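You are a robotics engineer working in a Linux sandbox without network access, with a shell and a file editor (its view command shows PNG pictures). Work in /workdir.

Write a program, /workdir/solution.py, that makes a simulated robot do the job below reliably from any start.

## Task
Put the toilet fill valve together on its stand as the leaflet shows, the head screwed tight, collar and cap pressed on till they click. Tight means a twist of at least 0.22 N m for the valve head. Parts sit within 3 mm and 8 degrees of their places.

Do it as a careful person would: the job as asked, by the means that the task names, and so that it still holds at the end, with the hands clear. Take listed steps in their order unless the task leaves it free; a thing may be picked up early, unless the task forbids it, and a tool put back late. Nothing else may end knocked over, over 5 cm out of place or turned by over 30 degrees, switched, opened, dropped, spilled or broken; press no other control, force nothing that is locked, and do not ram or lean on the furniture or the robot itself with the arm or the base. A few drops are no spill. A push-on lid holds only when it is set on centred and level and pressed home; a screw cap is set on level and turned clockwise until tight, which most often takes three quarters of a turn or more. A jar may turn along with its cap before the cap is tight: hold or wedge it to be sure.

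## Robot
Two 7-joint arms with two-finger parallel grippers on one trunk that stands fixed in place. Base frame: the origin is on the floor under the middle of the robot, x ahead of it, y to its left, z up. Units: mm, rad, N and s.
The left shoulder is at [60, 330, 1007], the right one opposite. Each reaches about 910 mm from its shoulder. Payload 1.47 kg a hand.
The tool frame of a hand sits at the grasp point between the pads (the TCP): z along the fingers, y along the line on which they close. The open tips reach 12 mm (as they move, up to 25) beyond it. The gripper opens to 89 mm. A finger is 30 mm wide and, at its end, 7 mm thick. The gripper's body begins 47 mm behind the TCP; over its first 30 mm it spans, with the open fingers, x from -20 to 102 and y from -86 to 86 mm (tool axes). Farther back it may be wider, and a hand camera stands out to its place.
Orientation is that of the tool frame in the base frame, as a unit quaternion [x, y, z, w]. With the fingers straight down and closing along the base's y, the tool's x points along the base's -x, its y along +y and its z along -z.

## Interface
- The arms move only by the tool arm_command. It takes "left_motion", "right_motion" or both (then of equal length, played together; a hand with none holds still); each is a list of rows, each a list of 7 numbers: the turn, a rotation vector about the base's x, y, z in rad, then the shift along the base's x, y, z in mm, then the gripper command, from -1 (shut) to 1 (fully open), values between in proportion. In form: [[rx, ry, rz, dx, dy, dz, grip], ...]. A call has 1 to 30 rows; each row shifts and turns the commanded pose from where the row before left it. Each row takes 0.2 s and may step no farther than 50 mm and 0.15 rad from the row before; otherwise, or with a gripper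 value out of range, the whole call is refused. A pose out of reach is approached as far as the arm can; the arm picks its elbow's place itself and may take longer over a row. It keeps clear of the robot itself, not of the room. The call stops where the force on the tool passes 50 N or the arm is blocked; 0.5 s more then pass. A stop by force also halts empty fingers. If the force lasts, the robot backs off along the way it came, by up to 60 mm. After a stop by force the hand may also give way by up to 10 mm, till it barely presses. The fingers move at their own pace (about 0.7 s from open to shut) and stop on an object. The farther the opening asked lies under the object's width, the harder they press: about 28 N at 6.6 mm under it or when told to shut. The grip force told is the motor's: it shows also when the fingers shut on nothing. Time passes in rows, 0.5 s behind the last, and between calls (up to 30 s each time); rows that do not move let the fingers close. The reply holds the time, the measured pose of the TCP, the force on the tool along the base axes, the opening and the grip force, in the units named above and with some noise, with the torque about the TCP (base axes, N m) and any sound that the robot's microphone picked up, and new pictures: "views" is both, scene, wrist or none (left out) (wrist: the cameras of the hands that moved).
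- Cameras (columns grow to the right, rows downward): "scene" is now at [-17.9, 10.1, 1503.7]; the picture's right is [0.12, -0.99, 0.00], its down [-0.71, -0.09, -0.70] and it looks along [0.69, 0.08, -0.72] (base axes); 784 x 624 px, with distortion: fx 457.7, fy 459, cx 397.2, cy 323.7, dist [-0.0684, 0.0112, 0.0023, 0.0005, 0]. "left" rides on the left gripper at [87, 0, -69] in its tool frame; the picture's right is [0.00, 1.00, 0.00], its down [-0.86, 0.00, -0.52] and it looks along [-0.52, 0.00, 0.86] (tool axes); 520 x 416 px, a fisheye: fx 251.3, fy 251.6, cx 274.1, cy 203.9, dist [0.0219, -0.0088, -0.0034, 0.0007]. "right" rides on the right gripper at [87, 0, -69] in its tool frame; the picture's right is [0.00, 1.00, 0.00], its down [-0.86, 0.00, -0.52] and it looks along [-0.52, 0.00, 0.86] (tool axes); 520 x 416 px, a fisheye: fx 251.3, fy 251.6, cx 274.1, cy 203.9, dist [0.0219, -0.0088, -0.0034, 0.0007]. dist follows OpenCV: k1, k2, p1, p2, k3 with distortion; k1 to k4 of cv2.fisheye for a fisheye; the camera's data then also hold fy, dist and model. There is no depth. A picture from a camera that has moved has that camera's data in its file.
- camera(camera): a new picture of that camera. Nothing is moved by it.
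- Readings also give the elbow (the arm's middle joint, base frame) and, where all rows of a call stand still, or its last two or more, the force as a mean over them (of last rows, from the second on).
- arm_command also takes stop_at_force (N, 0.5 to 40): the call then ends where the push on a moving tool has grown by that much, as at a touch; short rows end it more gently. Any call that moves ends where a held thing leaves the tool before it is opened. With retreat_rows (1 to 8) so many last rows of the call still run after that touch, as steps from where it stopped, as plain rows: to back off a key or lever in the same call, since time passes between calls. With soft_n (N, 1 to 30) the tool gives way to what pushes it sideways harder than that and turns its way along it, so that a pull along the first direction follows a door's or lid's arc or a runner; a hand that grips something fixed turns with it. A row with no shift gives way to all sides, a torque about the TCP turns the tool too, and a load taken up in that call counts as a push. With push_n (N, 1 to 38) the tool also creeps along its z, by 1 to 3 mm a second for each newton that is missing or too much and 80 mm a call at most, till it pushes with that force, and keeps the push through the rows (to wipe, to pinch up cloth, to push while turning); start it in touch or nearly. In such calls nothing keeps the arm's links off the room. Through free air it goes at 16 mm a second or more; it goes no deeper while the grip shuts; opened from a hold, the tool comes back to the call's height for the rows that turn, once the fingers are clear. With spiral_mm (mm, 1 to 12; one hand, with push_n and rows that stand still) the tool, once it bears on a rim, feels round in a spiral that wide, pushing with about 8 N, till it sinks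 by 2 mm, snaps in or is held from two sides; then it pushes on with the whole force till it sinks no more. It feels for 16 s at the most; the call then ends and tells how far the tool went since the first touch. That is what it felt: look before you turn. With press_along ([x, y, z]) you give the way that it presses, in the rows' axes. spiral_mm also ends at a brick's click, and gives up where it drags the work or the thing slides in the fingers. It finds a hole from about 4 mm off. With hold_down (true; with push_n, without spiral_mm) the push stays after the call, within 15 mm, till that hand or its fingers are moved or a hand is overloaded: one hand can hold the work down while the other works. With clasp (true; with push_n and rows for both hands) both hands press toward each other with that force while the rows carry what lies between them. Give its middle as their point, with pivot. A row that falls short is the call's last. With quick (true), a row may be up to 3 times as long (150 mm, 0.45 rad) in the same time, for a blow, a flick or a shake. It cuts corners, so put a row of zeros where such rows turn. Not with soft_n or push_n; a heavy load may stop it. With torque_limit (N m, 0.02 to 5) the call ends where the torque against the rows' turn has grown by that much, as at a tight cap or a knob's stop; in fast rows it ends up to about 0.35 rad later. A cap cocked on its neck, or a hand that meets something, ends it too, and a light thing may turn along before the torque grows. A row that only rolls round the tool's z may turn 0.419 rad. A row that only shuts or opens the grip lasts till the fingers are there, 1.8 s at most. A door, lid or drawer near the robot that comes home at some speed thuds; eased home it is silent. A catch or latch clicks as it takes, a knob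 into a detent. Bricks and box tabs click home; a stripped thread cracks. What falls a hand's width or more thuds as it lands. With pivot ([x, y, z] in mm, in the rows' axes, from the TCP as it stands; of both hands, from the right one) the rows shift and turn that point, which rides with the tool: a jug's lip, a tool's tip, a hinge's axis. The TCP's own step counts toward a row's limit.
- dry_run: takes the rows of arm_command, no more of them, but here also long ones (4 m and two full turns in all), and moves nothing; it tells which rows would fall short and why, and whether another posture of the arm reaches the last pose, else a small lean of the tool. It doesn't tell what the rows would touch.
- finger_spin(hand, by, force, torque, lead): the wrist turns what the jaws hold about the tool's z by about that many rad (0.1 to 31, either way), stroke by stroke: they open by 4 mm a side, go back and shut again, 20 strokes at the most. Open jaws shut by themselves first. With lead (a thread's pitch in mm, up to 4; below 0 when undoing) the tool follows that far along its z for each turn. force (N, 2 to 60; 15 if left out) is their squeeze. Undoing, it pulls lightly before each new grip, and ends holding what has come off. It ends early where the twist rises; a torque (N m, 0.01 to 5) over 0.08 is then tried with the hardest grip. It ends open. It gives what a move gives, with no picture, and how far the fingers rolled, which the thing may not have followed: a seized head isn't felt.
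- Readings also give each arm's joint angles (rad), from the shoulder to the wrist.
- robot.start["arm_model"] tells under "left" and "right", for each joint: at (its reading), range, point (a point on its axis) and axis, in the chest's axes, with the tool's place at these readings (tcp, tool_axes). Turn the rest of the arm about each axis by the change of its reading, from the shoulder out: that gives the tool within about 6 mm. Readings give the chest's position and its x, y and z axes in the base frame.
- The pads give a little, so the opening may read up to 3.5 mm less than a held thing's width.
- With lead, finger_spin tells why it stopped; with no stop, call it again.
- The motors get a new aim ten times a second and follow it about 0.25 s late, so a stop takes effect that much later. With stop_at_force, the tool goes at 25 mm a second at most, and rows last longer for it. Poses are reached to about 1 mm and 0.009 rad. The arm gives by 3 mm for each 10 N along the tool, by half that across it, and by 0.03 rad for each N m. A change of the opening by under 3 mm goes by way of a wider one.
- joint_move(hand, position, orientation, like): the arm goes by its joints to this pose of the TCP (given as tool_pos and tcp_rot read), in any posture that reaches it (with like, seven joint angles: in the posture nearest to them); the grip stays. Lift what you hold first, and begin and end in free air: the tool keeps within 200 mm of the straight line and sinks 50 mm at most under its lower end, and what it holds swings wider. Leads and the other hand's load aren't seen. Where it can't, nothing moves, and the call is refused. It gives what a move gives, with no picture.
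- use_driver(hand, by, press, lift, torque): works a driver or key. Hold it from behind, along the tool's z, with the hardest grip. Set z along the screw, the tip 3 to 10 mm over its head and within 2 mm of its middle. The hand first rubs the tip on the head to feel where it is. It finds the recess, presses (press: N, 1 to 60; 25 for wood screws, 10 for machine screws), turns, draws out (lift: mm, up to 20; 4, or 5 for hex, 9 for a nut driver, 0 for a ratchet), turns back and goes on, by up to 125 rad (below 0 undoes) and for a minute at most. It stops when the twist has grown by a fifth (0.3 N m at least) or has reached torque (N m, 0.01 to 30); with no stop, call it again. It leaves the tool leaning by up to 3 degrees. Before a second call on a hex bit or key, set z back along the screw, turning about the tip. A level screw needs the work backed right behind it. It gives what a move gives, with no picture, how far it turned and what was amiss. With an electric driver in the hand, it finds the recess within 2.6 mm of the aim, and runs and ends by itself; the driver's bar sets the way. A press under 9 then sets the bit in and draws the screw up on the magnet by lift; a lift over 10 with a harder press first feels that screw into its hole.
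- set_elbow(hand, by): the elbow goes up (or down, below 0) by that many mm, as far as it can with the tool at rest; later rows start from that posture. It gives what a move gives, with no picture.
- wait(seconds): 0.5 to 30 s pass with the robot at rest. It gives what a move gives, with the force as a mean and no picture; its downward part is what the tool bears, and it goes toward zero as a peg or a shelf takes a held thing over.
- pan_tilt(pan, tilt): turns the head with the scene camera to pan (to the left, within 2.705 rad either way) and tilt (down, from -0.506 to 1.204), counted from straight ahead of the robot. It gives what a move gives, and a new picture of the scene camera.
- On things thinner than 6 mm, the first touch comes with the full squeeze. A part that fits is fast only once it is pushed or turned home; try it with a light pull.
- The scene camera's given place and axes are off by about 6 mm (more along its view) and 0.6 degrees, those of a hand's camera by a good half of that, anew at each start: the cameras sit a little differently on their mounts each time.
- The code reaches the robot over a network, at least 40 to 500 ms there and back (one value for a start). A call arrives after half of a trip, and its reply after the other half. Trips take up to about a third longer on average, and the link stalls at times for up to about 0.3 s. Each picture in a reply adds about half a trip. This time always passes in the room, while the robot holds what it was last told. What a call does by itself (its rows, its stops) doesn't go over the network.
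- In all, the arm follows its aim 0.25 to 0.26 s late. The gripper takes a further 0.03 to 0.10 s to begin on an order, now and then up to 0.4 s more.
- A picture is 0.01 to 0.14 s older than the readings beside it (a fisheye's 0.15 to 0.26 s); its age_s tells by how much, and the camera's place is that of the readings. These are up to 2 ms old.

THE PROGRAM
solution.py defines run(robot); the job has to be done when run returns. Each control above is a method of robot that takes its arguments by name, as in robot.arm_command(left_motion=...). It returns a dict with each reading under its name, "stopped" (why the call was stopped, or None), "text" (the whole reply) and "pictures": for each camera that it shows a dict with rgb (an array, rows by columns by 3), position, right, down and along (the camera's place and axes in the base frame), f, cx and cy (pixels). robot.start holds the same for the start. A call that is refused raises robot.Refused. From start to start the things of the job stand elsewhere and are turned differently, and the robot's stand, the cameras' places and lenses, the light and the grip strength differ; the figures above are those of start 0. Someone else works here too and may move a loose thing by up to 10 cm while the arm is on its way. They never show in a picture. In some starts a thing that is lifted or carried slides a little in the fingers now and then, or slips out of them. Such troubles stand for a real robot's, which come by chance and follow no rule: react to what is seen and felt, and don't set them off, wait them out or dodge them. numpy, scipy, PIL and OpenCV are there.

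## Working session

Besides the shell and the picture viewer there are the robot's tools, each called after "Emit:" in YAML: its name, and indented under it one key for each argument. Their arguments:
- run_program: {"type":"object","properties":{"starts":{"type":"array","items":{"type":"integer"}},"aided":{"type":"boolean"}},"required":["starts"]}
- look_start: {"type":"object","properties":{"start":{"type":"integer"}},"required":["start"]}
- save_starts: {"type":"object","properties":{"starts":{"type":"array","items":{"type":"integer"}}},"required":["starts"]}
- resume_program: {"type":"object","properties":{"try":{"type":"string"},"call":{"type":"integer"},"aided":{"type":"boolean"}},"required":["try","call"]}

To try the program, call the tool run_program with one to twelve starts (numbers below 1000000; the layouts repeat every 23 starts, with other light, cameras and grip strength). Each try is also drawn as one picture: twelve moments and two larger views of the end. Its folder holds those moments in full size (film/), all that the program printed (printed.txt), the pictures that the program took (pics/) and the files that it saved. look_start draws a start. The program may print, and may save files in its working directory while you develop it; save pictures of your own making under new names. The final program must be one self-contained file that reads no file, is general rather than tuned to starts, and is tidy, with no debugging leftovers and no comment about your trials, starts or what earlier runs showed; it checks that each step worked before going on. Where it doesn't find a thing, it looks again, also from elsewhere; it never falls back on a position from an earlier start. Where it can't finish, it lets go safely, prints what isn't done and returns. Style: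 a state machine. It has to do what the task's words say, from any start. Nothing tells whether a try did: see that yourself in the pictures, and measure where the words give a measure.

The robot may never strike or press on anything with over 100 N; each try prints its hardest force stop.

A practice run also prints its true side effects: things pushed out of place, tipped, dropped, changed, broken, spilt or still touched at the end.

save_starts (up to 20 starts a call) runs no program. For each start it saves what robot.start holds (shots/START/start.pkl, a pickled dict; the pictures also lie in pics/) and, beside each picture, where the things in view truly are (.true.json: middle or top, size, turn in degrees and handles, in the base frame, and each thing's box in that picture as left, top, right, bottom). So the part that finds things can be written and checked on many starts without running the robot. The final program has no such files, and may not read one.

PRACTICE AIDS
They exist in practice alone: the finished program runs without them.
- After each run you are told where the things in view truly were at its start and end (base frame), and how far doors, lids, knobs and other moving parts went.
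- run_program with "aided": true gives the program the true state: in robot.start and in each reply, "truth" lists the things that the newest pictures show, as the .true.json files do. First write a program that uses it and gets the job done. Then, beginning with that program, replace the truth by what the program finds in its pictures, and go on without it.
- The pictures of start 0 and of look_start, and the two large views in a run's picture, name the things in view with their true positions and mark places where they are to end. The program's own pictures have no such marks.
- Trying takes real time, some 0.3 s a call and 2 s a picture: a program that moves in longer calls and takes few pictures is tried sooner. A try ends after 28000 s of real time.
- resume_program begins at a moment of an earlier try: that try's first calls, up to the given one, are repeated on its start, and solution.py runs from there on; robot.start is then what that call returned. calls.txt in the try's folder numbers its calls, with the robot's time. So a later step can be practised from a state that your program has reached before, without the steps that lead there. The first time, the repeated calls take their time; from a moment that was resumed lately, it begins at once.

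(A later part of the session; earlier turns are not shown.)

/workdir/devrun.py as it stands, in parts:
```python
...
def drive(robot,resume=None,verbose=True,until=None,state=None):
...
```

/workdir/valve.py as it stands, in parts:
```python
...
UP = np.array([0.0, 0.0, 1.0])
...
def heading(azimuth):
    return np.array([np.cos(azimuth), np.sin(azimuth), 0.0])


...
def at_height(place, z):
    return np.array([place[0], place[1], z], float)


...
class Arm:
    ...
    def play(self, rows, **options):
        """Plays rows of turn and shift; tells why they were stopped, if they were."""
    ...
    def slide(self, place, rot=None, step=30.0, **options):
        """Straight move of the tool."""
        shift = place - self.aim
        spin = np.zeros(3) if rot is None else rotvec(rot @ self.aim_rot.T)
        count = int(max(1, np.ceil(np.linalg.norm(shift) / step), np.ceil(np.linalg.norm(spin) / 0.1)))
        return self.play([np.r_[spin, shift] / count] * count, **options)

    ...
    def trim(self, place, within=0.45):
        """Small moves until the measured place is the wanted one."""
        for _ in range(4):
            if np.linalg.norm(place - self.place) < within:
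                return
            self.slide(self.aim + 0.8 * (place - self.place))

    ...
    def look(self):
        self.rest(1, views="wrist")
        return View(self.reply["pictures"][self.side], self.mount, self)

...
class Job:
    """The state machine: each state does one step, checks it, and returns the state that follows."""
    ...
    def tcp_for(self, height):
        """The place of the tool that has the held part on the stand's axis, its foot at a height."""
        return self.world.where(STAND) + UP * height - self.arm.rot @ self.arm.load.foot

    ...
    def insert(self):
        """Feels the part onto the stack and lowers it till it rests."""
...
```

Emit:
run_program:
  starts: [0]
  aided: true

```text
start 0: the program ran to its end; ended at 140 s after 82 calls; force stops 0; side effects: fv washer is still touched; picture: runs/018_start0/film.png
truly, at the start (base frame, mm): valve stand middle [697.0, 56.0, 822.0], turned -92.0 degrees; cone washer middle [589.0, 47.0, 747.0], turned -15.0 degrees; float cup middle [624.0, 206.0, 765.0], turned -72.0 degrees; inlet filter middle [687.0, -225.0, 755.0], turned 175.0 degrees; valve seal middle [676.0, -101.0, 749.0], turned -119.0 degrees; lock collar middle [668.0, 313.0, 748.0], turned -157.0 degrees; valve head middle [703.0, -171.0, 757.0], turned -6.0 degrees; valve cap middle [830.0, -9.0, 754.0], turned 2.0 degrees; filter holder middle [595.0, -65.0, 748.0], turned -90.0 degrees
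truly, at the end (base frame, mm): valve stand middle [697.0, 56.0, 822.0], turned -92.0 degrees; cone washer middle [699.0, 55.0, 915.0], turned -18.0 degrees; float cup middle [624.0, 206.0, 765.0], turned -72.0 degrees; inlet filter middle [687.0, -225.0, 755.0], turned 175.0 degrees; valve seal middle [676.0, -101.0, 749.0], turned -119.0 degrees; lock collar middle [668.0, 313.0, 748.0], turned -157.0 degrees; valve head middle [703.0, -171.0, 757.0], turned -6.0 degrees; valve cap middle [830.0, -9.0, 754.0], turned 2.0 degrees; filter holder middle [595.0, -65.0, 748.0], turned -90.0 degrees; leaflet middle [881.0, 325.0, 873.0], turned -90.0 degrees
43.1  
    #64 122 r a d=[ 0.6 -0.3  0.8] r=0.00 p=[686.4, 48.7, 930.8] F=[-0.4, 0.6, -0.2] Tz=-0.01 w=43.1  
    #65 123 r a d=[-0.3  0.6  0.2] r=0.00 p=[686.3, 50.1, 932.2] F=[-0.4, 0.6, -0.5] Tz=0.02 w=43.1  
    #66 124 r a d=[-0.3 -0.5 -0.9] r=0.00 p=[686.5, 48.8, 931.1] F=[-0.3, -0.5, -0.9] Tz=-0.03 w=43.1  
    #67 126 r a d=[  0.    0.  -14.1] r=0.00 p=[686.5, 49.8, 928.9] F=[0.5, 1.3, 1.5] Tz=0.03 w=43.1 3 STOP stopped in row 6 (right hand): the force on the tool changed by as muc 
    #68 127 r a d=[0. 0. 4.] r=0.00 p=[685.4, 49.4, 932.6] F=[0.2, -0.1, 0.8] Tz=0.03 w=43.1  
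    #69 128 r a d=[ 1.   1.8 -1.6] r=0.00 p=[686.3, 50.6, 931.5] F=[0.1, -0.3, 0.1] Tz=0.01 w=43.1 5  
    #70 128 r a d=[ 0.1  0.5 -0.4] r=0.00 p=[686.0, 51.6, 930.3] F=[0.8, 0.1, -1.4] Tz=-0.01 w=43.1  
    #71 129 r a d=[ 0.3 -0.3  0.6] r=0.00 p=[686.3, 51.8, 931.5] F=[0.0, -0.2, 0.5] Tz=0.01 w=43.1  
    #72 130 r a d=[ 0.1 -0.5 -0.4] r=0.00 p=[686.2, 50.9, 931.5] F=[0.1, 0.1, 0.1] Tz=0.0 w=43.1  
    #73 131 r a d=[ 0.2  0.3 -0.4] r=0.00 p=[687.4, 50.9, 930.4] F=[0.5, -0.2, -0.3] Tz=-0.01 w=43.1  
    #74 132 r a d=[  0.    0.  -13.4] r=0.00 p=[687.3, 50.8, 928.9] F=[-0.2, 0.0, 0.6] Tz=0.02 w=43.1 3 STOP stopped in row 5 (right hand): the force on the tool changed by as muc 
    #75 134 r a d=[0. 0. 4.] r=0.00 p=[687.1, 51.4, 933.1] F=[0.2, -0.1, -0.4] Tz=0.0 w=43.1  
    #76 134 r a d=[ 0.6 -2.4 -2.1] r=0.00 p=[688.2, 49.4, 930.5] F=[-0.4, -1.1, 0.1] Tz=0.01 w=43.1 5  
    #77 135 r a d=[-0.4 -0.4  0.4] r=0.00 p=[687.4, 48.3, 931.1] F=[-0.5, -0.9, 0.4] Tz=-0.02 w=43.1  
    #78 136 r a d=[ 0.3  0.5 -0.1] r=0.00 p=[686.9, 49.7, 930.9] F=[0.2, 0.5, -0.1] Tz=-0.02 w=43.1  
    #79 137 r a d=[ 0.7 -0.6  0.1] r=0.00 p=[688.3, 48.5, 930.6] F=[-0.4, -0.5, 0.1] Tz=0.01 w=43.1  
    #80 138 r a d=[-0.5  0.4  0.3] r=0.00 p=[688.2, 48.6, 931.7] F=[0.2, -0.8, -0.4] Tz=0.0 w=43.1  
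    #81 140 r a d=[  0.    0.  -14.7] r=0.00 p=[687.6, 49.6, 928.3] F=[-1.5, -0.4, -0.3] Tz=0.02 w=43.1 3 STOP stopped in row 7 (right hand): the force on the tool changed by as muc 
    #82 140 r a d=[0. 0. 4.] r=0.00 p=[689.1, 48.8, 933.0] F=[0.4, 0.0, 0.4] Tz=0.02 w=43.1  
Traceback (most recent call last):
  File "/workdir/devrun.py", line 96, in drive
    st=job.step(st) if hasattr(job,'step') else st()
                                                ~~^^
  File "/workdir/valve.py", line 1112, in insert
    raise Trouble(f"the {part.name} does not go on")
valve.Trouble: the cone washer does not go on
```

```bash
cd /workdir; cut -c1-230 runs/018_start0/printed.txt | head -130
```

```text
== begin [cone washer] call 0 t=0 real=0 cpu=0
   observe stand:0.4/2 holder:0.5/4 washer:0.5/3 collar:0.2/242 cup:0.2/42 filter:0.6/2 head:0.2/19 seal:0.6/3 cap:0.5/1
    #1 6 l j d=[0 0 0] r=0.00 p=[446.0, 165.0, 1149.7] F=[-0.1, -0.1, 0.0] Tz=0.0 w=88.6  [0.318, -0.162, 0.077, 1.689, 0.012, 1.613, -0.01]
    #2 9 r j d=[0 0 0] r=0.00 p=[473.9, -260.9, 1149.9] F=[-0.4, -0.2, 0.5] Tz=0.0 w=88.6  [0.241, -0.161, -0.066, 1.688, -0.01, 1.614, 0.014]
== search [cone washer] call 2 t=9 real=7 cpu=2
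   observe stand:0.9/2 holder:1.1/4 washer:0.9/3 collar:0.4/4 cup:0.5/4 filter:1.1/2 head:0.6/19 seal:1.2/3 cap:1.0/1
    #4 12 l a d=[0. 0. 0.] r=0.00 p=[446.0, 164.9, 1149.7] F=[-0.18, -0.02, 0.0] Tz=0.02 w=88.6  
    #5 15 l j d=[0 0 0] r=0.00 p=[546.3, 319.0, 1010.1] F=[0.5, -0.1, 0.1] Tz=-0.02 w=88.6  [0.04, -0.344, -0.021, 2.651, -0.016, 0.035, 0.01]
    #6 15 l a d=[0. 0. 0.] r=0.00 p=[546.4, 319.5, 1010.4] F=[0.03, -0.01, 0.06] Tz=0.0 w=88.6 wrist  
   observe stand*:1.5/8 holder*:2.0/7 washer*:1.7/4 collar*:1.3/3 cup*:1.3/3 filter*:1.9/6 head*:0.6/6 seal*:2.0/5 cap*:1.8/5
    #7 19 l j d=[0 0 0] r=0.00 p=[585.8, 105.2, 1009.9] F=[-0.2, -0.3, 0.2] Tz=0.0 w=88.6  [0.305, -0.052, 0.103, 2.367, 0.04, 0.024, -0.031]
    #8 21 l a d=[0. 0. 0.] r=0.00 p=[585.9, 105.3, 1009.9] F=[0.18, -0.05, 0.04] Tz=-0.01 w=88.6 wrist  
   observe stand*:2.0/3 holder*:2.0/3 washer*:2.0/3 collar:1.3/3 cup*:1.8/1 filter*:2.0/5 head*:1.0/8 seal*:2.0/4 cap*:2.0/4
    #9 24 l j d=[0 0 0] r=0.00 p=[586.1, 105.8, 975.2] F=[-0.4, -0.1, -0.1] Tz=-0.01 w=88.6  [0.293, 0.082, 0.112, 2.066, -0.012, 0.593, 0.007]
    #10 25 l a d=[0. 0. 0.] r=0.00 p=[586.1, 105.8, 975.1] F=[0.26, 0.07, -0.28] Tz=0.04 w=88.6 wrist  
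    #11 27 l j d=[0 0 0] r=0.00 p=[604.6, 20.4, 974.5] F=[-0.8, -0.1, -0.3] Tz=-0.04 w=88.6  [0.627, 0.37, -0.009, 1.625, -0.412, 0.97, 1.222]
    #12 28 l a d=[0. 0. 0.] r=0.00 p=[604.2, 20.2, 974.6] F=[0.12, 0.01, -0.04] Tz=-0.02 w=88.6 wrist  
    #13 32 l j d=[0 0 0] r=0.00 p=[660.6, 152.5, 975.3] F=[0.1, 0.5, 1.0] Tz=0.06 w=88.6  [0.185, 0.37, -0.002, 1.621, 0.414, 0.974, -1.222]
    #14 32 l a d=[0. 0. 0.] r=0.00 p=[660.5, 152.4, 975.2] F=[0.02, -0.25, 0.49] Tz=-0.01 w=88.6 wrist  
    #15 36 l j d=[0 0 0] r=0.00 p=[656.8, 104.0, 960.3] F=[0.2, -0.3, -0.6] Tz=0.0 w=88.6  [0.038, 0.518, -0.019, 1.792, -1.583, -0.675, 1.068]
    #16 37 l a d=[0. 0. 0.] r=0.00 p=[656.8, 103.9, 960.2] F=[0.28, 0.13, 0.13] Tz=0.0 w=88.6 wrist  
    #17 41 l j d=[0 0 0] r=0.00 p=[636.7, 56.3, 960.1] F=[-1.1, -0.8, 0.1] Tz=0.0 w=88.6  [0.745, 0.52, 0.044, 1.785, 1.588, -0.682, -1.08]
    #18 42 l a d=[0. 0. 0.] r=0.00 p=[636.9, 56.2, 960.1] F=[0.17, -0.03, 0.14] Tz=-0.04 w=88.6 wrist  
    #19 45 l j d=[0 0 0] r=0.00 p=[659.4, 74.0, 949.7] F=[0.3, 0.3, 0.5] Tz=0.02 w=88.6  [0.391, 0.403, 0.016, 2.231, 0.01, -0.59, -0.012]
    #20 46 l a d=[0. 0. 0.] r=0.00 p=[659.7, 74.5, 949.9] F=[-0.06, 0.34, -0.04] Tz=0.01 w=88.6 wrist  
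   locate shift=[-1.1   0.77  0.  ] support=0.69 err=[-1.5  3.9  0.5] tilt=0
   locate shift=[-2.55 -1.1   0.  ] support=0.69 err=[-3.   2.   0.5] tilt=0
   locate shift=[1.31 0.05 0.  ] support=0.63 err=[0.9 3.2 0.5] tilt=0
   locate shift=[ 1.52 -1.15  0.  ] support=0.70 err=[1.1 2.  0.5] tilt=0
   locate shift=[-0.42 -0.69  0.  ] support=0.61 err=[-0.9  2.4  0.5] tilt=0
   locate shift=[ 0.77 -0.78  0.  ] support=0.70 err=[0.3 2.3 0.5] tilt=0
   calibrate 6 views mount=[ 0.42 -0.02 -0.19  2.04 -0.98 -3.81] foot=[696.54  56.55 738.33] misfit=0.28 err=[-0.5  0.6 -1.2] tilt=0
    #21 47 r a d=[0. 0. 0.] r=0.00 p=[473.8, -260.9, 1150.0] F=[0.01, -0.14, -0.34] Tz=-0.05 w=88.6  
    #22 50 l j d=[0 0 0] r=0.00 p=[479.5, 320.5, 1148.7] F=[-0.3, -0.8, -1.0] Tz=0.01 w=88.6  [0.035, -0.166, -0.01, 1.698, -0.003, 1.606, 0.003]
    #23 53 r j d=[0 0 0] r=0.00 p=[572.0, -241.8, 1007.7] F=[-0.6, -0.4, -0.3] Tz=-0.01 w=88.6  [0.201, -0.218, -0.04, 2.548, -0.061, 0.01, 0.049]
    #24 54 r a d=[0. 0. 0.] r=0.00 p=[572.1, -241.7, 1008.6] F=[0.23, 0.05, -0.21] Tz=0.0 w=88.6 wrist  
   observe stand*:2.0/3 holder*:2.0/6 washer*:2.0/5 collar*:2.0/7 cup*:2.0/6 filter*:2.0/3 head*:1.8/3 seal*:2.0/3 cap*:2.0/4
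    #25 57 r j d=[0 0 0] r=0.00 p=[589.5, -7.4, 1008.4] F=[0.1, 0.2, 0.0] Tz=0.0 w=88.6  [0.443, 0.099, 0.098, 2.19, -0.068, 0.054, 0.063]
    #26 58 r a d=[0. 0. 0.] r=0.00 p=[589.5, -8.2, 1008.0] F=[-0.15, 0.2, 0.05] Tz=-0.03 w=88.6 wrist  
   observe stand*:2.0/2 holder*:2.0/3 washer*:2.0/4 collar*:2.0/4 cup*:2.0/4 filter*:2.0/4 head*:2.0/3 seal*:2.0/3 cap*:2.0/4
    #27 61 r j d=[0 0 0] r=0.00 p=[592.7, -5.7, 973.1] F=[-0.7, 0.6, -0.2] Tz=0.03 w=88.6  [0.546, 0.248, 0.002, 1.857, -0.002, 0.635, -0.002]
    #28 62 r a d=[0. 0. 0.] r=0.00 p=[592.8, -5.7, 973.4] F=[-0.2, -0.12, 0.34] Tz=0.02 w=88.6 wrist  
    #29 64 r j d=[0 0 0] r=0.00 p=[672.3, -40.0, 973.4] F=[0.6, -0.2, 1.0] Tz=0.0 w=88.6  [0.326, 0.56, 0.024, 1.342, 0.372, 1.049, -1.161]
    #30 65 r a d=[0. 0. 0.] r=0.00 p=[672.3, -40.4, 973.5] F=[0.34, 0.1, -0.17] Tz=0.0 w=88.6 wrist  
    #31 68 r j d=[0 0 0] r=0.00 p=[598.1, 81.9, 972.9] F=[0.3, 0.1, 0.0] Tz=0.02 w=88.6  [0.759, 0.562, -0.01, 1.339, -0.38, 1.052, 1.168]
    #32 69 r a d=[0. 0. 0.] r=0.00 p=[598.3, 82.2, 973.6] F=[-0.14, -0.02, -0.09] Tz=0.0 w=88.6 wrist  
    #33 73 r j d=[0 0 0] r=0.00 p=[634.9, 51.5, 958.7] F=[0.1, -0.5, 0.6] Tz=-0.01 w=88.6  [0.836, 0.698, 0.077, 1.445, 1.747, -0.691, -1.337]
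    #34 74 r a d=[0. 0. 0.] r=0.00 p=[635.0, 51.4, 958.2] F=[-0.06, -0.14, -0.31] Tz=-0.03 w=88.6 wrist  
    #35 79 r j d=[0 0 0] r=0.00 p=[662.2, 6.2, 958.0] F=[0.3, 0.5, 1.1] Tz=0.03 w=88.6  [0.223, 0.698, -0.026, 1.449, -1.772, -0.67, 1.339]
    #36 79 r a d=[0. 0. 0.] r=0.00 p=[662.1, 6.4, 958.2] F=[-0.24, -0.12, 0.3] Tz=0.01 w=88.6 wrist  
    #37 82 r j d=[0 0 0] r=0.00 p=[660.0, 35.7, 948.4] F=[-1.4, -0.5, 0.0] Tz=0.06 w=88.6  [0.539, 0.529, 0.012, 2.021, 0.01, -0.51, -0.014]
    #38 83 r a d=[0. 0. 0.] r=0.00 p=[660.1, 36.2, 948.5] F=[0.15, 0.04, -0.16] Tz=-0.01 w=88.6 wrist  
   locate shift=[ 0.34 -1.1   0.  ] support=0.85 err=[-1.9 -0.1 -1.2] tilt=0
   locate shift=[ 0.47 -2.36  0.  ] support=0.67 err=[-1.7 -1.4 -1.2] tilt=0
   locate shift=[1.74 0.21 0.  ] support=0.79 err=[-0.5  1.2 -1.2] tilt=0
   locate shift=[2.08 0.22 0.  ] support=0.73 err=[-0.1  1.2 -1.2] tilt=0
   locate shift=[ 0.73 -0.75  0.  ] support=0.79 err=[-1.5  0.2 -1.2] tilt=0
   locate shift=[ 1.61 -0.21  0.  ] support=0.77 err=[-0.6  0.8 -1.2] tilt=0
   calibrate 6 views mount=[-0.25 -0.38  0.06  0.53  0.39 -1.66] foot=[697.17  55.32 738.76] misfit=0.21 err=[ 0.2 -0.7 -0.7] tilt=0
== choose [cone washer] call 38 t=83 real=79 cpu=13
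   plan cone washer right tilt=1.1 az=0.62->0.54 cost=0.0+0.0 spot=None
== approach [cone washer] call 38 t=83 real=79 cpu=14
    #39 85 r j d=[0 0 0] r=0.00 p=[575.7, 42.0, 949.2] F=[0.1, -0.3, -0.2] Tz=0.0 w=88.6  [0.597, 0.37, 0.04, 2.293, 0.033, -0.621, -0.033]
    #40 86 r a d=[  0.   0. -10.] r=0.00 p=[575.9, 41.8, 938.6] F=[-0.2, 0.7, -0.5] Tz=0.0 w=88.6 6  
    #41 87 r a d=[0. 0. 0.] r=0.00 p=[575.9, 41.8, 938.7] F=[-0.06, -0.24, 0.04] Tz=0.01 w=88.6  
    #42 88 r a d=[0. 0. 0.] r=0.00 p=[575.9, 41.7, 938.7] F=[-0.19, -0.07, 0.0] Tz=0.0 w=88.6 wrist  
   observe stand*:2.0/1 holder:2.0/3 washer*:2.0/1 collar*:2.0/1 cup*:2.0/1 filter:2.0/4 head:2.0/3 seal:2.0/3 cap*:2.0/2
   plan cone washer right tilt=1.1 az=0.62->0.54 cost=0.2+0.0 spot=None
== grasp [cone washer] call 42 t=88 real=86 cpu=16
    #43 91 r a d=[ 2.8 -2.4  0. ] r=-0.01 p=[578.6, 39.5, 939.2] F=[0.1, -0.2, 0.4] Tz=-0.05 w=88.6  
    #44 92 r a d=[0. 0. 0.] r=0.00 p=[578.6, 39.6, 939.2] F=[0.25, -0.14, 0.12] Tz=0.01 w=56.8  
    #45 98 r a d=[   0.    0. -136.] r=0.00 p=[579.3, 39.9, 801.6] F=[0.4, -0.8, 1.0] Tz=-0.01 w=56.8 5  
    #46 99 r a d=[0. 0. 0.] r=0.00 p=[579.4, 39.8, 802.0] F=[-0.1, 0.07, 0.01] Tz=0.0 w=56.8 wrist  
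   observe washer*:2.0/1
    #47 100 r a d=[0.4 0.1 0. ] r=0.00 p=[579.4, 39.7, 801.9] F=[0.0, -0.5, 0.1] Tz=-0.01 w=56.8  
    #48 103 r a d=[  0.   0. -37.] r=0.00 p=[579.3, 39.4, 765.3] F=[-0.8, 0.0, -0.1] Tz=0.0 w=56.8 4  
    #49 104 r a d=[0. 0. 0.] r=0.00 p=[579.3, 39.5, 764.9] F=[0.01, 0.13, 0.11] Tz=-0.03 w=43.1  
    #50 106 r a d=[ 0.  0. 50.] r=0.00 p=[579.6, 39.1, 816.3] F=[-0.4, 0.3, -0.5] Tz=0.0 w=43.1  
== offer [cone washer] call 50 t=106 real=98 cpu=16
    #51 109 r a d=[  0.   0. 133.] r=0.00 p=[579.1, 39.4, 947.4] F=[0.9, 0.4, 0.3] Tz=-0.02 w=43.1  
    #52 110 r j d=[0 0 0] r=0.00 p=[649.7, 26.4, 955.1] F=[-0.5, 0.2, -1.0] Tz=0.02 w=43.1  [0.536, 0.48, 0.007, 2.08, -0.007, -0.522, 0.0]
    #53 111 r a d=[0. 0. 0.] r=0.00 p=[649.3, 26.6, 954.7] F=[0.02, 0.24, -0.18] Tz=-0.01 w=43.1 wrist  
   fit_held shift=[ 0.33 -0.32  2.87] lean=2.7 support=0.92 err=[ 0.1 -0.9  1.4] tilt=0
   locate shift=[-0.13  0.18  0.  ] support=0.83 err=[ 0.2 -0.3 -0.7] tilt=0
== insert [cone washer] call 53 t=111 real=103 cpu=16
    #54 112 r a d=[37.8 23.6  0. ] r=0.00 p=[688.4, 50.4, 954.0] F=[-0.9, 0.1, 0.4] Tz=-0.04 w=43.1  
    #55 114 r a d=[ -1.3  -0.3 -23. ] r=0.00 p=[686.2, 49.7, 932.1] F=[-0.1, 0.0, 0.7] Tz=0.03 w=43.1 5  
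    #56 114 r a d=[ 0.7  0.3 -0.9] r=0.00 p=[687.1, 50.1, 931.0] F=[0.5, -1.0, 0.0] Tz=0.03 w=43.1  
    #57 116 r a d=[  0.   0. -14.] r=0.00 p=[686.6, 49.8, 927.2] F=[0.5, -0.1, -0.1] Tz=-0.02 w=43.1 3 STOP stopped in row 7 (right hand): the force on the tool changed by as muc 
    #58 117 r a d=[0. 0. 4.] r=0.00 p=[686.4, 50.0, 931.1] F=[-0.3, 0.3, -0.6] Tz=-0.06 w=43.1  
    #59 118 r a d=[ 1.8  0.8 -0.1] r=0.00 p=[688.1, 50.8, 931.0] F=[-0.4, 0.2, 0.0] Tz=-0.03 w=43.1 5  
    #60 119 r a d=[  0.   0. -14.] r=0.00 p=[688.2, 50.4, 929.0] F=[-1.1, 0.0, -0.4] Tz=0.03 w=43.1 3 STOP stopped in row 4 (right hand): the force on the tool changed by as muc 
    #61 120 r a d=[0. 0. 4.] r=0.00 p=[688.2, 50.7, 933.5] F=[0.2, -1.5, 0.4] Tz=0.04 w=43.1  
    #62 121 r a d=[-2.2 -1.2 -2.5] r=0.00 p=[686.5, 49.6, 931.3] F=[0.2, 0.3, -0.2] Tz=0.0 w=43.1 5  
    #63 122 r a d=[-0.4 -0.1 -0.2] r=0.00 p=[685.2, 49.8, 930.0] F=[-0.2, 1.1, -1.7] Tz=0.01 w=43.1  
    #64 122 r a d=[ 0.6 -0.3  0.8] r=0.00 p=[686.4, 48.7, 930.8] F=[-0.4, 0.6, -0.2] Tz=-0.01 w=43.1  
    #65 123 r a d=[-0.3  0.6  0.2] r=0.00 p=[686.3, 50.1, 932.2] F=[-0.4, 0.6, -0.5] Tz=0.02 w=43.1  
    #66 124 r a d=[-0.3 -0.5 -0.9] r=0.00 p=[686.5, 48.8, 931.1] F=[-0.3, -0.5, -0.9] Tz=-0.03 w=43.1  
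    #67 126 r a d=[  0.    0.  -14.1] r=0.00 p=[686.5, 49.8, 928.9] F=[0.5, 1.3, 1.5] Tz=0.03 w=43.1 3 STOP stopped in row 6 (right hand): the force on the tool changed by as muc 
    #68 127 r a d=[0. 0. 4.] r=0.00 p=[685.4, 49.4, 932.6] F=[0.2, -0.1, 0.8] Tz=0.03 w=43.1  
    #69 128 r a d=[ 1.   1.8 -1.6] r=0.00 p=[686.3, 50.6, 931.5] F=[0.1, -0.3, 0.1] Tz=0.01 w=43.1 5  
    #70 128 r a d=[ 0.1  0.5 -0.4] r=0.00 p=[686.0, 51.6, 930.3] F=[0.8, 0.1, -1.4] Tz=-0.01 w=43.1  
    #71 129 r a d=[ 0.3 -0.3  0.6] r=0.00 p=[686.3, 51.8, 931.5] F=[0.0, -0.2, 0.5] Tz=0.01 w=43.1  
    #72 130 r a d=[ 0.1 -0.5 -0.4] r=0.00 p=[686.2, 50.9, 931.5] F=[0.1, 0.1, 0.1] Tz=0.0 w=43.1  
    #73 131 r a d=[ 0.2  0.3 -0.4] r=0.00 p=[687.4, 50.9, 930.4] F=[0.5, -0.2, -0.3] Tz=-0.01 w=43.1  
    #74 132 r a d=[  0.    0.  -13.4] r=0.00 p=[687.3, 50.8, 928.9] F=[-0.2, 0.0, 0.6] Tz=0.02 w=43.1 3 STOP stopped in row 5 (right hand): the force on the tool changed by as muc 
    #75 134 r a d=[0. 0. 4.] r=0.00 p=[687.1, 51.4, 933.1] F=[0.2, -0.1, -0.4] Tz=0.0 w=43.1  
    #76 134 r a d=[ 0.6 -2.4 -2.1] r=0.00 p=[688.2, 49.4, 930.5] F=[-0.4, -1.1, 0.1] Tz=0.01 w=43.1 5  
    #77 135 r a d=[-0.4 -0.4  0.4] r=0.00 p=[687.4, 48.3, 931.1] F=[-0.5, -0.9, 0.4] Tz=-0.02 w=43.1  
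    #78 136 r a d=[ 0.3  0.5 -0.1] r=0.00 p=[686.9, 49.7, 930.9] F=[0.2, 0.5, -0.1] Tz=-0.02 w=43.1  
    #79 137 r a d=[ 0.7 -0.6  0.1] r=0.00 p=[688.3, 48.5, 930.6] F=[-0.4, -0.5, 0.1] Tz=0.01 w=43.1  
    #80 138 r a d=[-0.5  0.4  0.3] r=0.00 p=[688.2, 48.6, 931.7] F=[0.2, -0.8, -0.4] Tz=0.0 w=43.1  
    #81 140 r a d=[  0.    0.  -14.7] r=0.00 p=[687.6, 49.6, 928.3] F=[-1.5, -0.4, -0.3] Tz=0.02 w=43.1 3 STOP stopped in row 7 (right hand): the force on the tool changed by as muc 
    #82 140 r a d=[0. 0. 4.] r=0.00 p=[689.1, 48.8, 933.0] F=[0.4, 0.0, 0.4] Tz=0.02 w=43.1  
Traceback (most recent call last):
  File "/workdir/devrun.py", line 96, in drive
    st=job.step(st) if hasattr(job,'step') else st()
                                                ~~^^
  File "/workdir/valve.py", line 1112, in insert
    raise Trouble(f"the {part.name} does not go on")
valve.Trouble: the cone washer does not go on
```

View /workdir/runs/018_start0/film.png

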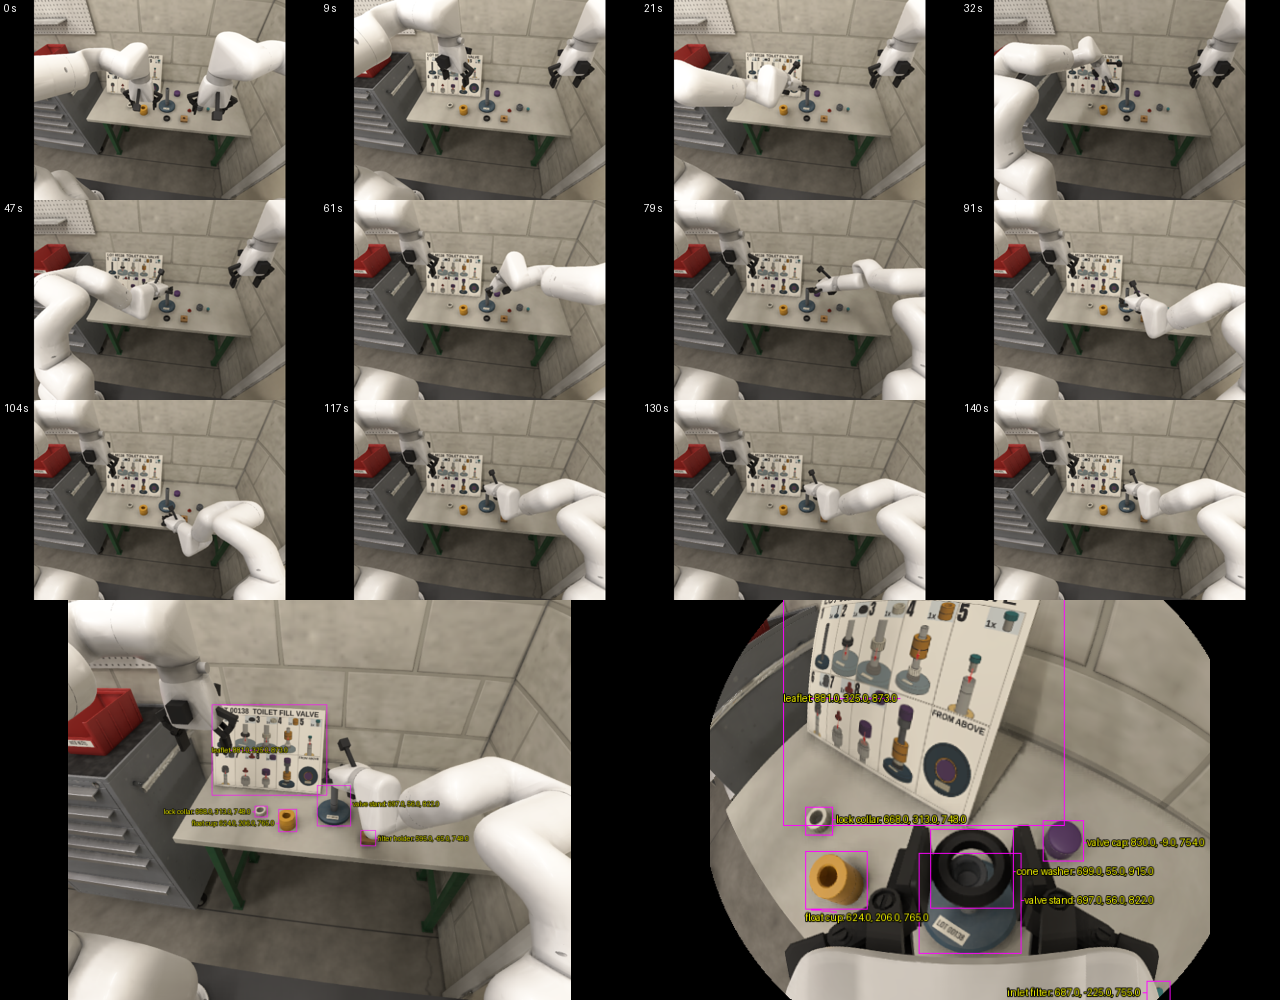

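```bash
cd /workdir; head -5 runs/018_start0/calls.txt; sed -n 52,58p runs/018_start0/calls.txt | cut -c1-200; cat > solution.py <<'EOF'
import sys; sys.path.insert(0,'/workdir')
import devrun
from valve import *
def probe(job):
    arm,part=job.arm,job.part
    arm.slide(at_height(job.tcp_for(0), arm.aim[2]), step=15)
    for off in ((0,0,0),(2,0,0),(0,2,0),(-3,0,0)):
        over=job.tcp_for(part.entry+4)+off
        arm.slide(arm.aim+over-arm.place); arm.trim(over)
        print('offset',off)
        for i in range(10):
            arm.play([np.r_[0,0,0,0,0,-1.5],np.zeros(6),np.zeros(6)])
            if arm.force[2]>12: break
        arm.look(); print([ (t['name'],t['centre'],t['tilt']) for t in arm.reply['truth'] if t['name'] in ('valve stand','cone washer')])
        arm.slide(at_height(arm.aim,over[2]+3),step=3)
Job.probe=probe
def run(robot): devrun.drive(robot,resume=('018_start0',53),state='probe')
EOF
```

```text
1 5.5 s joint_move
2 9.1 s joint_move
3 9.2 s camera
4 11.9 s arm_command
5 14.7 s joint_move
52 109.8 s joint_move
53 110.6 s arm_command
54 111.9 s arm_command
55 113.5 s arm_command
56 114.3 s arm_command
57 116.2 s arm_command
58 117.1 s arm_command
```

Emit:
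resume_program:
  try: "018_start0"
  call: 53
  aided: true

```text
start 0: the program ran to its end; ended at 190 s after 68 calls; force stops 0; side effects: fv washer is still touched; picture: runs/019_start0/film.png
truly, at the start (base frame, mm): valve stand middle [697.0, 56.0, 822.0], turned -92.0 degrees; cone washer middle [589.0, 47.0, 747.0], turned -15.0 degrees; float cup middle [624.0, 206.0, 765.0], turned -72.0 degrees; inlet filter middle [687.0, -225.0, 755.0], turned 175.0 degrees; valve seal middle [676.0, -101.0, 749.0], turned -119.0 degrees; lock collar middle [668.0, 313.0, 748.0], turned -157.0 degrees; valve head middle [703.0, -171.0, 757.0], turned -6.0 degrees; valve cap middle [830.0, -9.0, 754.0], turned 2.0 degrees; filter holder middle [595.0, -65.0, 748.0], turned -90.0 degrees
truly, at the end (base frame, mm): valve stand middle [693.0, 54.0, 822.0], turned -91.0 degrees; cone washer middle [694.0, 55.0, 914.0], turned -17.0 degrees; float cup middle [624.0, 206.0, 765.0], turned -72.0 degrees; inlet filter middle [687.0, -225.0, 755.0], turned 175.0 degrees; valve seal middle [676.0, -101.0, 749.0], turned -119.0 degrees; lock collar middle [668.0, 313.0, 748.0], turned -157.0 degrees; valve head middle [703.0, -171.0, 757.0], turned -6.0 degrees; valve cap middle [830.0, -9.0, 754.0], turned 2.0 degrees; filter holder middle [595.0, -65.0, 748.0], turned -90.0 degrees; leaflet middle [881.0, 325.0, 873.0], turned -90.0 degrees
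04, 3.66] Tz=-0.01 w=43.4  
    #100 165 r a d=[ 0.   0.  -1.5] r=0.00 p=[687.7, 50.7, 921.7] F=[-1.21, -2.33, 5.59] Tz=-0.06 w=43.4  
    #101 166 r a d=[ 0.   0.  -1.5] r=0.00 p=[687.7, 50.6, 921.4] F=[-1.71, -2.8, 6.67] Tz=0.03 w=43.4  
    #102 167 r a d=[ 0.   0.  -1.5] r=0.00 p=[687.6, 50.2, 921.1] F=[-1.72, -3.1, 6.53] Tz=-0.04 w=43.4  
    #103 168 r a d=[0. 0. 0.] r=0.00 p=[687.6, 50.2, 920.9] F=[-1.75, -2.6, 6.46] Tz=-0.02 w=43.4 wrist  
[('valve stand', [697.0, 56.0, 822.0], 0), ('cone washer', [698.0, 57.0, 903.0], 11)]
    #104 170 r a d=[ 0.   0.  18.3] r=0.00 p=[687.5, 53.0, 941.3] F=[-0.3, -0.2, 1.4] Tz=0.0 w=43.0  
    #105 171 r a d=[ -3.6  -3.  -10.4] r=0.00 p=[683.6, 49.9, 924.6] F=[1.8, 2.6, 1.6] Tz=0.01 w=43.0  
    #106 172 r a d=[0.3 0.1 5.1] r=0.00 p=[683.4, 49.8, 925.4] F=[3.7, 2.4, -3.3] Tz=0.02 w=43.0  
    #107 172 r a d=[0.4 0.2 4.4] r=0.00 p=[683.9, 48.6, 931.8] F=[0.1, 0.3, -0.1] Tz=-0.01 w=43.0  
    #108 173 r a d=[ 0.   1.1 -0.7] r=0.00 p=[683.5, 50.8, 931.6] F=[-0.2, 0.6, 0.2] Tz=0.0 w=43.0  
    #109 174 r a d=[ 0.4 -0.6 -0.5] r=0.00 p=[684.0, 49.6, 931.0] F=[-0.3, 0.9, -0.2] Tz=-0.01 w=43.0  
offset (-3, 0, 0)
    #110 175 r a d=[ 0.   0.  -1.5] r=0.00 p=[685.3, 49.8, 929.8] F=[0.14, 0.24, 0.0] Tz=0.02 w=43.0  
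    #111 176 r a d=[ 0.   0.  -1.5] r=0.00 p=[685.2, 50.1, 929.1] F=[-0.05, 0.37, 0.84] Tz=0.01 w=43.0  
    #112 178 r a d=[ 0.   0.  -1.5] r=0.00 p=[684.9, 50.3, 927.7] F=[-0.74, 0.45, 1.92] Tz=0.0 w=43.0  
    #113 179 r a d=[ 0.   0.  -1.5] r=0.00 p=[684.7, 50.3, 927.6] F=[-0.27, 1.6, 3.1] Tz=-0.02 w=43.0  
    #114 180 r a d=[ 0.   0.  -1.5] r=0.00 p=[684.2, 49.9, 923.5] F=[-0.9, 1.85, 1.23] Tz=0.03 w=43.0  
    #115 181 r a d=[ 0.   0.  -1.5] r=0.00 p=[684.2, 49.9, 923.5] F=[-3.16, 0.24, 1.21] Tz=0.01 w=43.0  
    #116 182 r a d=[ 0.   0.  -1.5] r=0.00 p=[684.2, 50.0, 923.2] F=[-4.1, -0.16, 2.13] Tz=0.02 w=43.0  
    #117 184 r a d=[ 0.   0.  -1.5] r=0.00 p=[684.1, 49.9, 922.2] F=[-1.53, 0.83, 2.54] Tz=0.04 w=43.0  
    #118 185 r a d=[ 0.   0.  -1.5] r=0.00 p=[684.1, 49.9, 921.8] F=[-4.42, 0.25, 4.6] Tz=0.04 w=43.0  
    #119 186 r a d=[ 0.   0.  -1.5] r=0.00 p=[683.8, 49.8, 921.4] F=[-4.57, 0.16, 5.36] Tz=0.03 w=43.0  
    #120 187 r a d=[0. 0. 0.] r=0.00 p=[683.8, 49.8, 921.2] F=[-4.85, -0.06, 5.34] Tz=0.05 w=43.0 wrist  
[('valve stand', [693.0, 56.0, 822.0], 0), ('cone washer', [694.0, 56.0, 904.0], 10)]
    #121 190 r a d=[ 0.  0. 17.] r=0.00 p=[684.1, 49.2, 932.0] F=[0.1, 0.7, 0.3] Tz=0.01 w=43.0
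```

```bash
cd /workdir; cut -c1-150 runs/019_start0/printed.txt | head -62; ls runs/019_start0/pics
```

```text
== probe [cone washer] call 53 t=0 real=0 cpu=0
    #54 112 r a d=[37.8 23.6  0. ] r=0.00 p=[688.5, 50.1, 954.9] F=[-0.6, -0.1, 0.1] Tz=0.0 w=43.4  
    #55 113 r a d=[ -1.4  -0.1 -23.9] r=0.00 p=[686.8, 50.4, 930.7] F=[0.5, 0.1, -0.1] Tz=-0.04 w=43.4  
    #56 114 r a d=[ 0.2 -0.3  0.2] r=0.00 p=[686.9, 50.1, 930.6] F=[-0.6, -0.4, -0.5] Tz=0.01 w=43.4  
    #57 114 r a d=[ 0.2 -0.1  0.3] r=0.00 p=[685.9, 50.0, 931.5] F=[-0.2, 0.0, 0.5] Tz=0.0 w=43.4  
    #58 115 r a d=[ 1.   0.  -0.4] r=0.00 p=[687.0, 49.9, 931.5] F=[-0.1, 0.7, 0.4] Tz=0.02 w=43.4  
    #59 116 r a d=[ 0.1  0.1 -0.4] r=0.00 p=[686.9, 50.0, 931.5] F=[0.1, 0.0, -0.4] Tz=-0.01 w=43.4  
offset (0, 0, 0)
    #60 117 r a d=[ 0.   0.  -1.5] r=0.00 p=[687.0, 49.0, 929.2] F=[0.28, -0.05, -0.28] Tz=0.0 w=43.4  
    #61 118 r a d=[ 0.   0.  -1.5] r=0.00 p=[687.2, 49.3, 927.7] F=[-0.28, -0.37, -0.19] Tz=0.0 w=43.4  
    #62 120 r a d=[ 0.   0.  -1.5] r=0.00 p=[687.1, 49.5, 926.3] F=[0.23, -0.29, -0.2] Tz=0.07 w=43.4  
    #63 121 r a d=[ 0.   0.  -1.5] r=0.00 p=[687.1, 49.3, 924.3] F=[-0.06, 0.14, -0.16] Tz=0.02 w=43.4  
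    #64 122 r a d=[ 0.   0.  -1.5] r=0.00 p=[686.9, 49.4, 923.4] F=[-0.16, 0.13, -0.21] Tz=0.01 w=43.4  
    #65 123 r a d=[ 0.   0.  -1.5] r=0.00 p=[687.3, 49.4, 922.3] F=[-0.08, 0.26, 0.15] Tz=-0.03 w=43.4  
    #66 124 r a d=[ 0.   0.  -1.5] r=0.00 p=[687.0, 49.6, 920.5] F=[0.35, -0.16, -0.05] Tz=0.01 w=43.4  
    #67 126 r a d=[ 0.   0.  -1.5] r=0.00 p=[687.1, 50.4, 919.0] F=[-0.05, 0.08, -0.2] Tz=-0.01 w=43.4  
    #68 127 r a d=[ 0.   0.  -1.5] r=0.00 p=[686.9, 50.6, 918.0] F=[0.31, 0.27, -0.49] Tz=0.0 w=43.4  
    #69 128 r a d=[ 0.   0.  -1.5] r=0.00 p=[687.1, 50.1, 916.2] F=[0.17, 0.26, -0.05] Tz=0.01 w=43.4  
    #70 129 r a d=[0. 0. 0.] r=0.00 p=[687.1, 50.1, 916.3] F=[0.03, -0.38, 0.0] Tz=-0.01 w=43.4 wrist  
[('valve stand', [697.0, 56.0, 822.0], 0), ('cone washer', [697.0, 56.0, 898.0], 1)]
    #71 131 r a d=[ 0.   0.  18.3] r=0.00 p=[686.8, 49.1, 933.8] F=[-0.2, -1.1, 1.2] Tz=0.05 w=43.4  
    #72 132 r a d=[ 2.3  1.  -2.8] r=0.00 p=[688.7, 50.5, 929.8] F=[-0.2, 0.5, 0.2] Tz=-0.01 w=43.4  
    #73 133 r a d=[ 0.3 -0.3  1. ] r=0.00 p=[689.9, 50.3, 931.5] F=[0.4, 0.5, -0.2] Tz=0.04 w=43.4  
    #74 134 r a d=[-0.7 -0.2 -0.4] r=0.00 p=[688.9, 49.2, 931.2] F=[-0.8, -0.9, -0.2] Tz=-0.02 w=43.4  
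    #75 134 r a d=[ 0.1  0.7 -0.2] r=0.00 p=[688.7, 50.4, 931.3] F=[0.1, -0.4, -0.8] Tz=-0.01 w=43.4  
    #76 135 r a d=[ 0.3 -0.3 -0.2] r=0.00 p=[689.4, 50.4, 930.8] F=[-0.1, -0.3, 0.4] Tz=0.01 w=43.4  
offset (2, 0, 0)
    #77 136 r a d=[ 0.   0.  -1.5] r=0.00 p=[689.1, 50.6, 930.1] F=[-0.33, 0.12, 0.41] Tz=0.0 w=43.4  
    #78 138 r a d=[ 0.   0.  -1.5] r=0.00 p=[689.1, 50.6, 930.1] F=[-0.72, -0.39, 3.03] Tz=-0.01 w=43.4  
    #79 139 r a d=[ 0.   0.  -1.5] r=0.00 p=[689.1, 50.7, 930.1] F=[-0.83, -0.8, 4.21] Tz=0.02 w=43.4  
    #80 140 r a d=[ 0.   0.  -1.5] r=0.00 p=[689.3, 50.7, 930.0] F=[-3.09, -1.67, 5.49] Tz=0.03 w=43.4  
    #81 141 r a d=[ 0.   0.  -1.5] r=0.00 p=[689.4, 50.8, 929.8] F=[-2.24, -1.23, 6.93] Tz=0.0 w=43.4  
    #82 142 r a d=[ 0.   0.  -1.5] r=0.00 p=[689.5, 50.9, 929.6] F=[-2.1, -1.3, 7.44] Tz=0.02 w=43.4  
    #83 144 r a d=[ 0.   0.  -1.5] r=0.00 p=[689.9, 51.0, 929.3] F=[-2.27, -0.75, 9.17] Tz=0.04 w=43.4  
    #84 145 r a d=[ 0.   0.  -1.5] r=0.00 p=[690.0, 51.1, 929.2] F=[-2.48, -0.21, 9.8] Tz=0.03 w=43.4  
    #85 146 r a d=[ 0.   0.  -1.5] r=0.00 p=[690.1, 51.7, 928.5] F=[-2.66, -0.77, 10.59] Tz=0.01 w=43.4  
    #86 147 r a d=[ 0.   0.  -1.5] r=0.00 p=[690.3, 52.1, 927.6] F=[-1.88, 0.47, 11.14] Tz=0.02 w=43.4  
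    #87 148 r a d=[0. 0. 0.] r=0.00 p=[690.2, 52.2, 927.4] F=[-1.82, 0.5, 10.93] Tz=-0.02 w=43.4 wrist  
[('valve stand', [697.0, 56.0, 822.0], 0), ('cone washer', [700.0, 59.0, 910.0], 10)]
    #88 150 r a d=[ 0.   0.  17.6] r=0.00 p=[689.4, 50.5, 933.5] F=[1.2, 0.4, 0.5] Tz=0.02 w=43.4  
    #89 151 r a d=[-2.3  1.6 -2.5] r=0.00 p=[687.0, 52.6, 930.9] F=[0.2, -0.4, 0.5] Tz=0.0 w=43.4  
    #90 152 r a d=[ 0.1 -0.4  0.1] r=0.00 p=[687.1, 52.5, 930.8] F=[1.2, 1.1, 1.2] Tz=-0.04 w=43.4  
    #91 153 r a d=[-0.  -0.3  0.2] r=0.00 p=[687.1, 52.5, 932.3] F=[0.2, 0.9, -0.4] Tz=-0.01 w=43.4  
    #92 154 r a d=[-0.  -0.3 -1. ] r=0.00 p=[687.1, 51.7, 931.2] F=[0.0, -0.4, -1.0] Tz=0.01 w=43.4  
offset (0, 2, 0)
    #93 155 r a d=[ 0.   0.  -1.5] r=0.00 p=[687.8, 51.8, 929.5] F=[-0.1, 0.01, 0.02] Tz=0.0 w=43.4  
    #94 157 r a d=[ 0.   0.  -1.5] r=0.00 p=[688.1, 51.8, 928.0] F=[0.46, -0.11, 0.45] Tz=-0.02 w=43.4  
    #95 158 r a d=[ 0.   0.  -1.5] r=0.00 p=[688.1, 51.7, 927.9] F=[-0.02, -0.22, 1.74] Tz=0.01 w=43.4  
    #96 159 r a d=[ 0.   0.  -1.5] r=0.00 p=[687.6, 50.9, 925.2] F=[1.53, -0.29, 0.58] Tz=-0.02 w=43.4  
    #97 161 r a d=[ 0.   0.  -1.5] r=0.00 p=[687.9, 50.6, 923.4] F=[0.71, -0.71, 0.99] Tz=-0.02 w=43.4  
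    #98 162 r a d=[ 0.   0.  -1.5] r=0.00 p=[687.6, 50.9, 922.6] F=[2.0, 0.26, 2.43] Tz=-0.04 w=43.4  
    #99 163 r a d=[ 0.   0.  -1.5] r=0.00 p=[687.6, 50.8, 922.2] F=[2.07, -0.04, 3.66] Tz=-0.01 w=43.4  
    #100 165 r a d=[ 0.   0.  -1.5] r=0.00 p=[687.7, 50.7, 921.7] F=[-1.21, -2.33, 5.59] Tz=-0.06 w=43.4  
    #101 166 r a d=[ 0.   0.  -1.5] r=0.00 p=[687.7, 50.6, 921.4] F=[-1.71, -2.8, 6.67] Tz=0.03 w=43.4  
    #102 167 r a d=[ 0.   0.  -1.5] r=0.00 p=[687.6, 50.2, 921.1] F=[-1.72, -3.1, 6.53] Tz=-0.04 w=43.4  
    #103 168 r a d=[0. 0. 0.] r=0.00 p=[687.6, 50.2, 920.9] F=[-1.75, -2.6, 6.46] Tz=-0.02 w=43.4 wrist  
[('valve stand', [697.0, 56.0, 822.0], 0), ('cone washer', [698.0, 57.0, 903.0], 11)]
    #104 170 r a d=[ 0.   0.  18.3] r=0.00 p=[687.5, 53.0, 941.3] F=[-0.3, -0.2, 1.4] Tz=0.0 w=43.0  
    #105 171 r a d=[ -3.6  -3.  -10.4] r=0.00 p=[683.6, 49.9, 924.6] F=[1.8, 2.6, 1.6] Tz=0.01 w=43.0  
    #106 172 r a d=[0.3 0.1 5.1] r=0.00 p=[683.4, 49.8, 925.4] F=[3.7, 2.4, -3.3] Tz=0.02 w=43.0  
    #107 172 r a d=[0.4 0.2 4.4] r=0.00 p=[683.9, 48.6, 931.8] F=[0.1, 0.3, -0.1] Tz=-0.01 w=43.0  
    #108 173 r a d=[ 0.   1.1 -0.7] r=0.00 p=[683.5, 50.8, 931.6] F=[-0.2, 0.6, 0.2] Tz=0.0 w=43.0  
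071_right.json
071_right.png
091_right.json
091_right.png
111_right.json
111_right.png
129_right.json
129_right.png
148_right.json
148_right.png
```

```bash
cd /workdir; cat > solution.py <<'EOF'
import sys; sys.path.insert(0,'/workdir')
import devrun
from valve import *
def probe(job):
    arm,part=job.arm,job.part
    job.robot.verbose=False
    arm.slide(at_height(job.tcp_for(0), arm.aim[2]), step=15)
    base=job.tcp_for(part.entry+4)
    def tr():
        arm.look(); return [ (t['centre'],t['tilt']) for t in arm.reply['truth'] if t['name'] in ('valve stand','cone washer')]
    for r in (0.7,1.2,1.7):
      for a in (0,1.57,3.14,4.71):
        over=base+heading(a)*r+[0,-0.5,0]
        arm.slide(arm.aim+over-arm.place); arm.trim(over); p0=arm.place-base
        st=arm.slide(arm.aim-UP*12,step=1.5,stop_at_force=5.5)
        print('try',r,a,'from',p0,'end',arm.place-base,'F',arm.force,bool(st))
        arm.slide(at_height(arm.aim,over[2]+1),step=3)
      print(tr())
Job.probe=probe
def run(robot): devrun.drive(robot,resume=('018_start0',53),state='probe')
EOF
```

```text
(no output)
```

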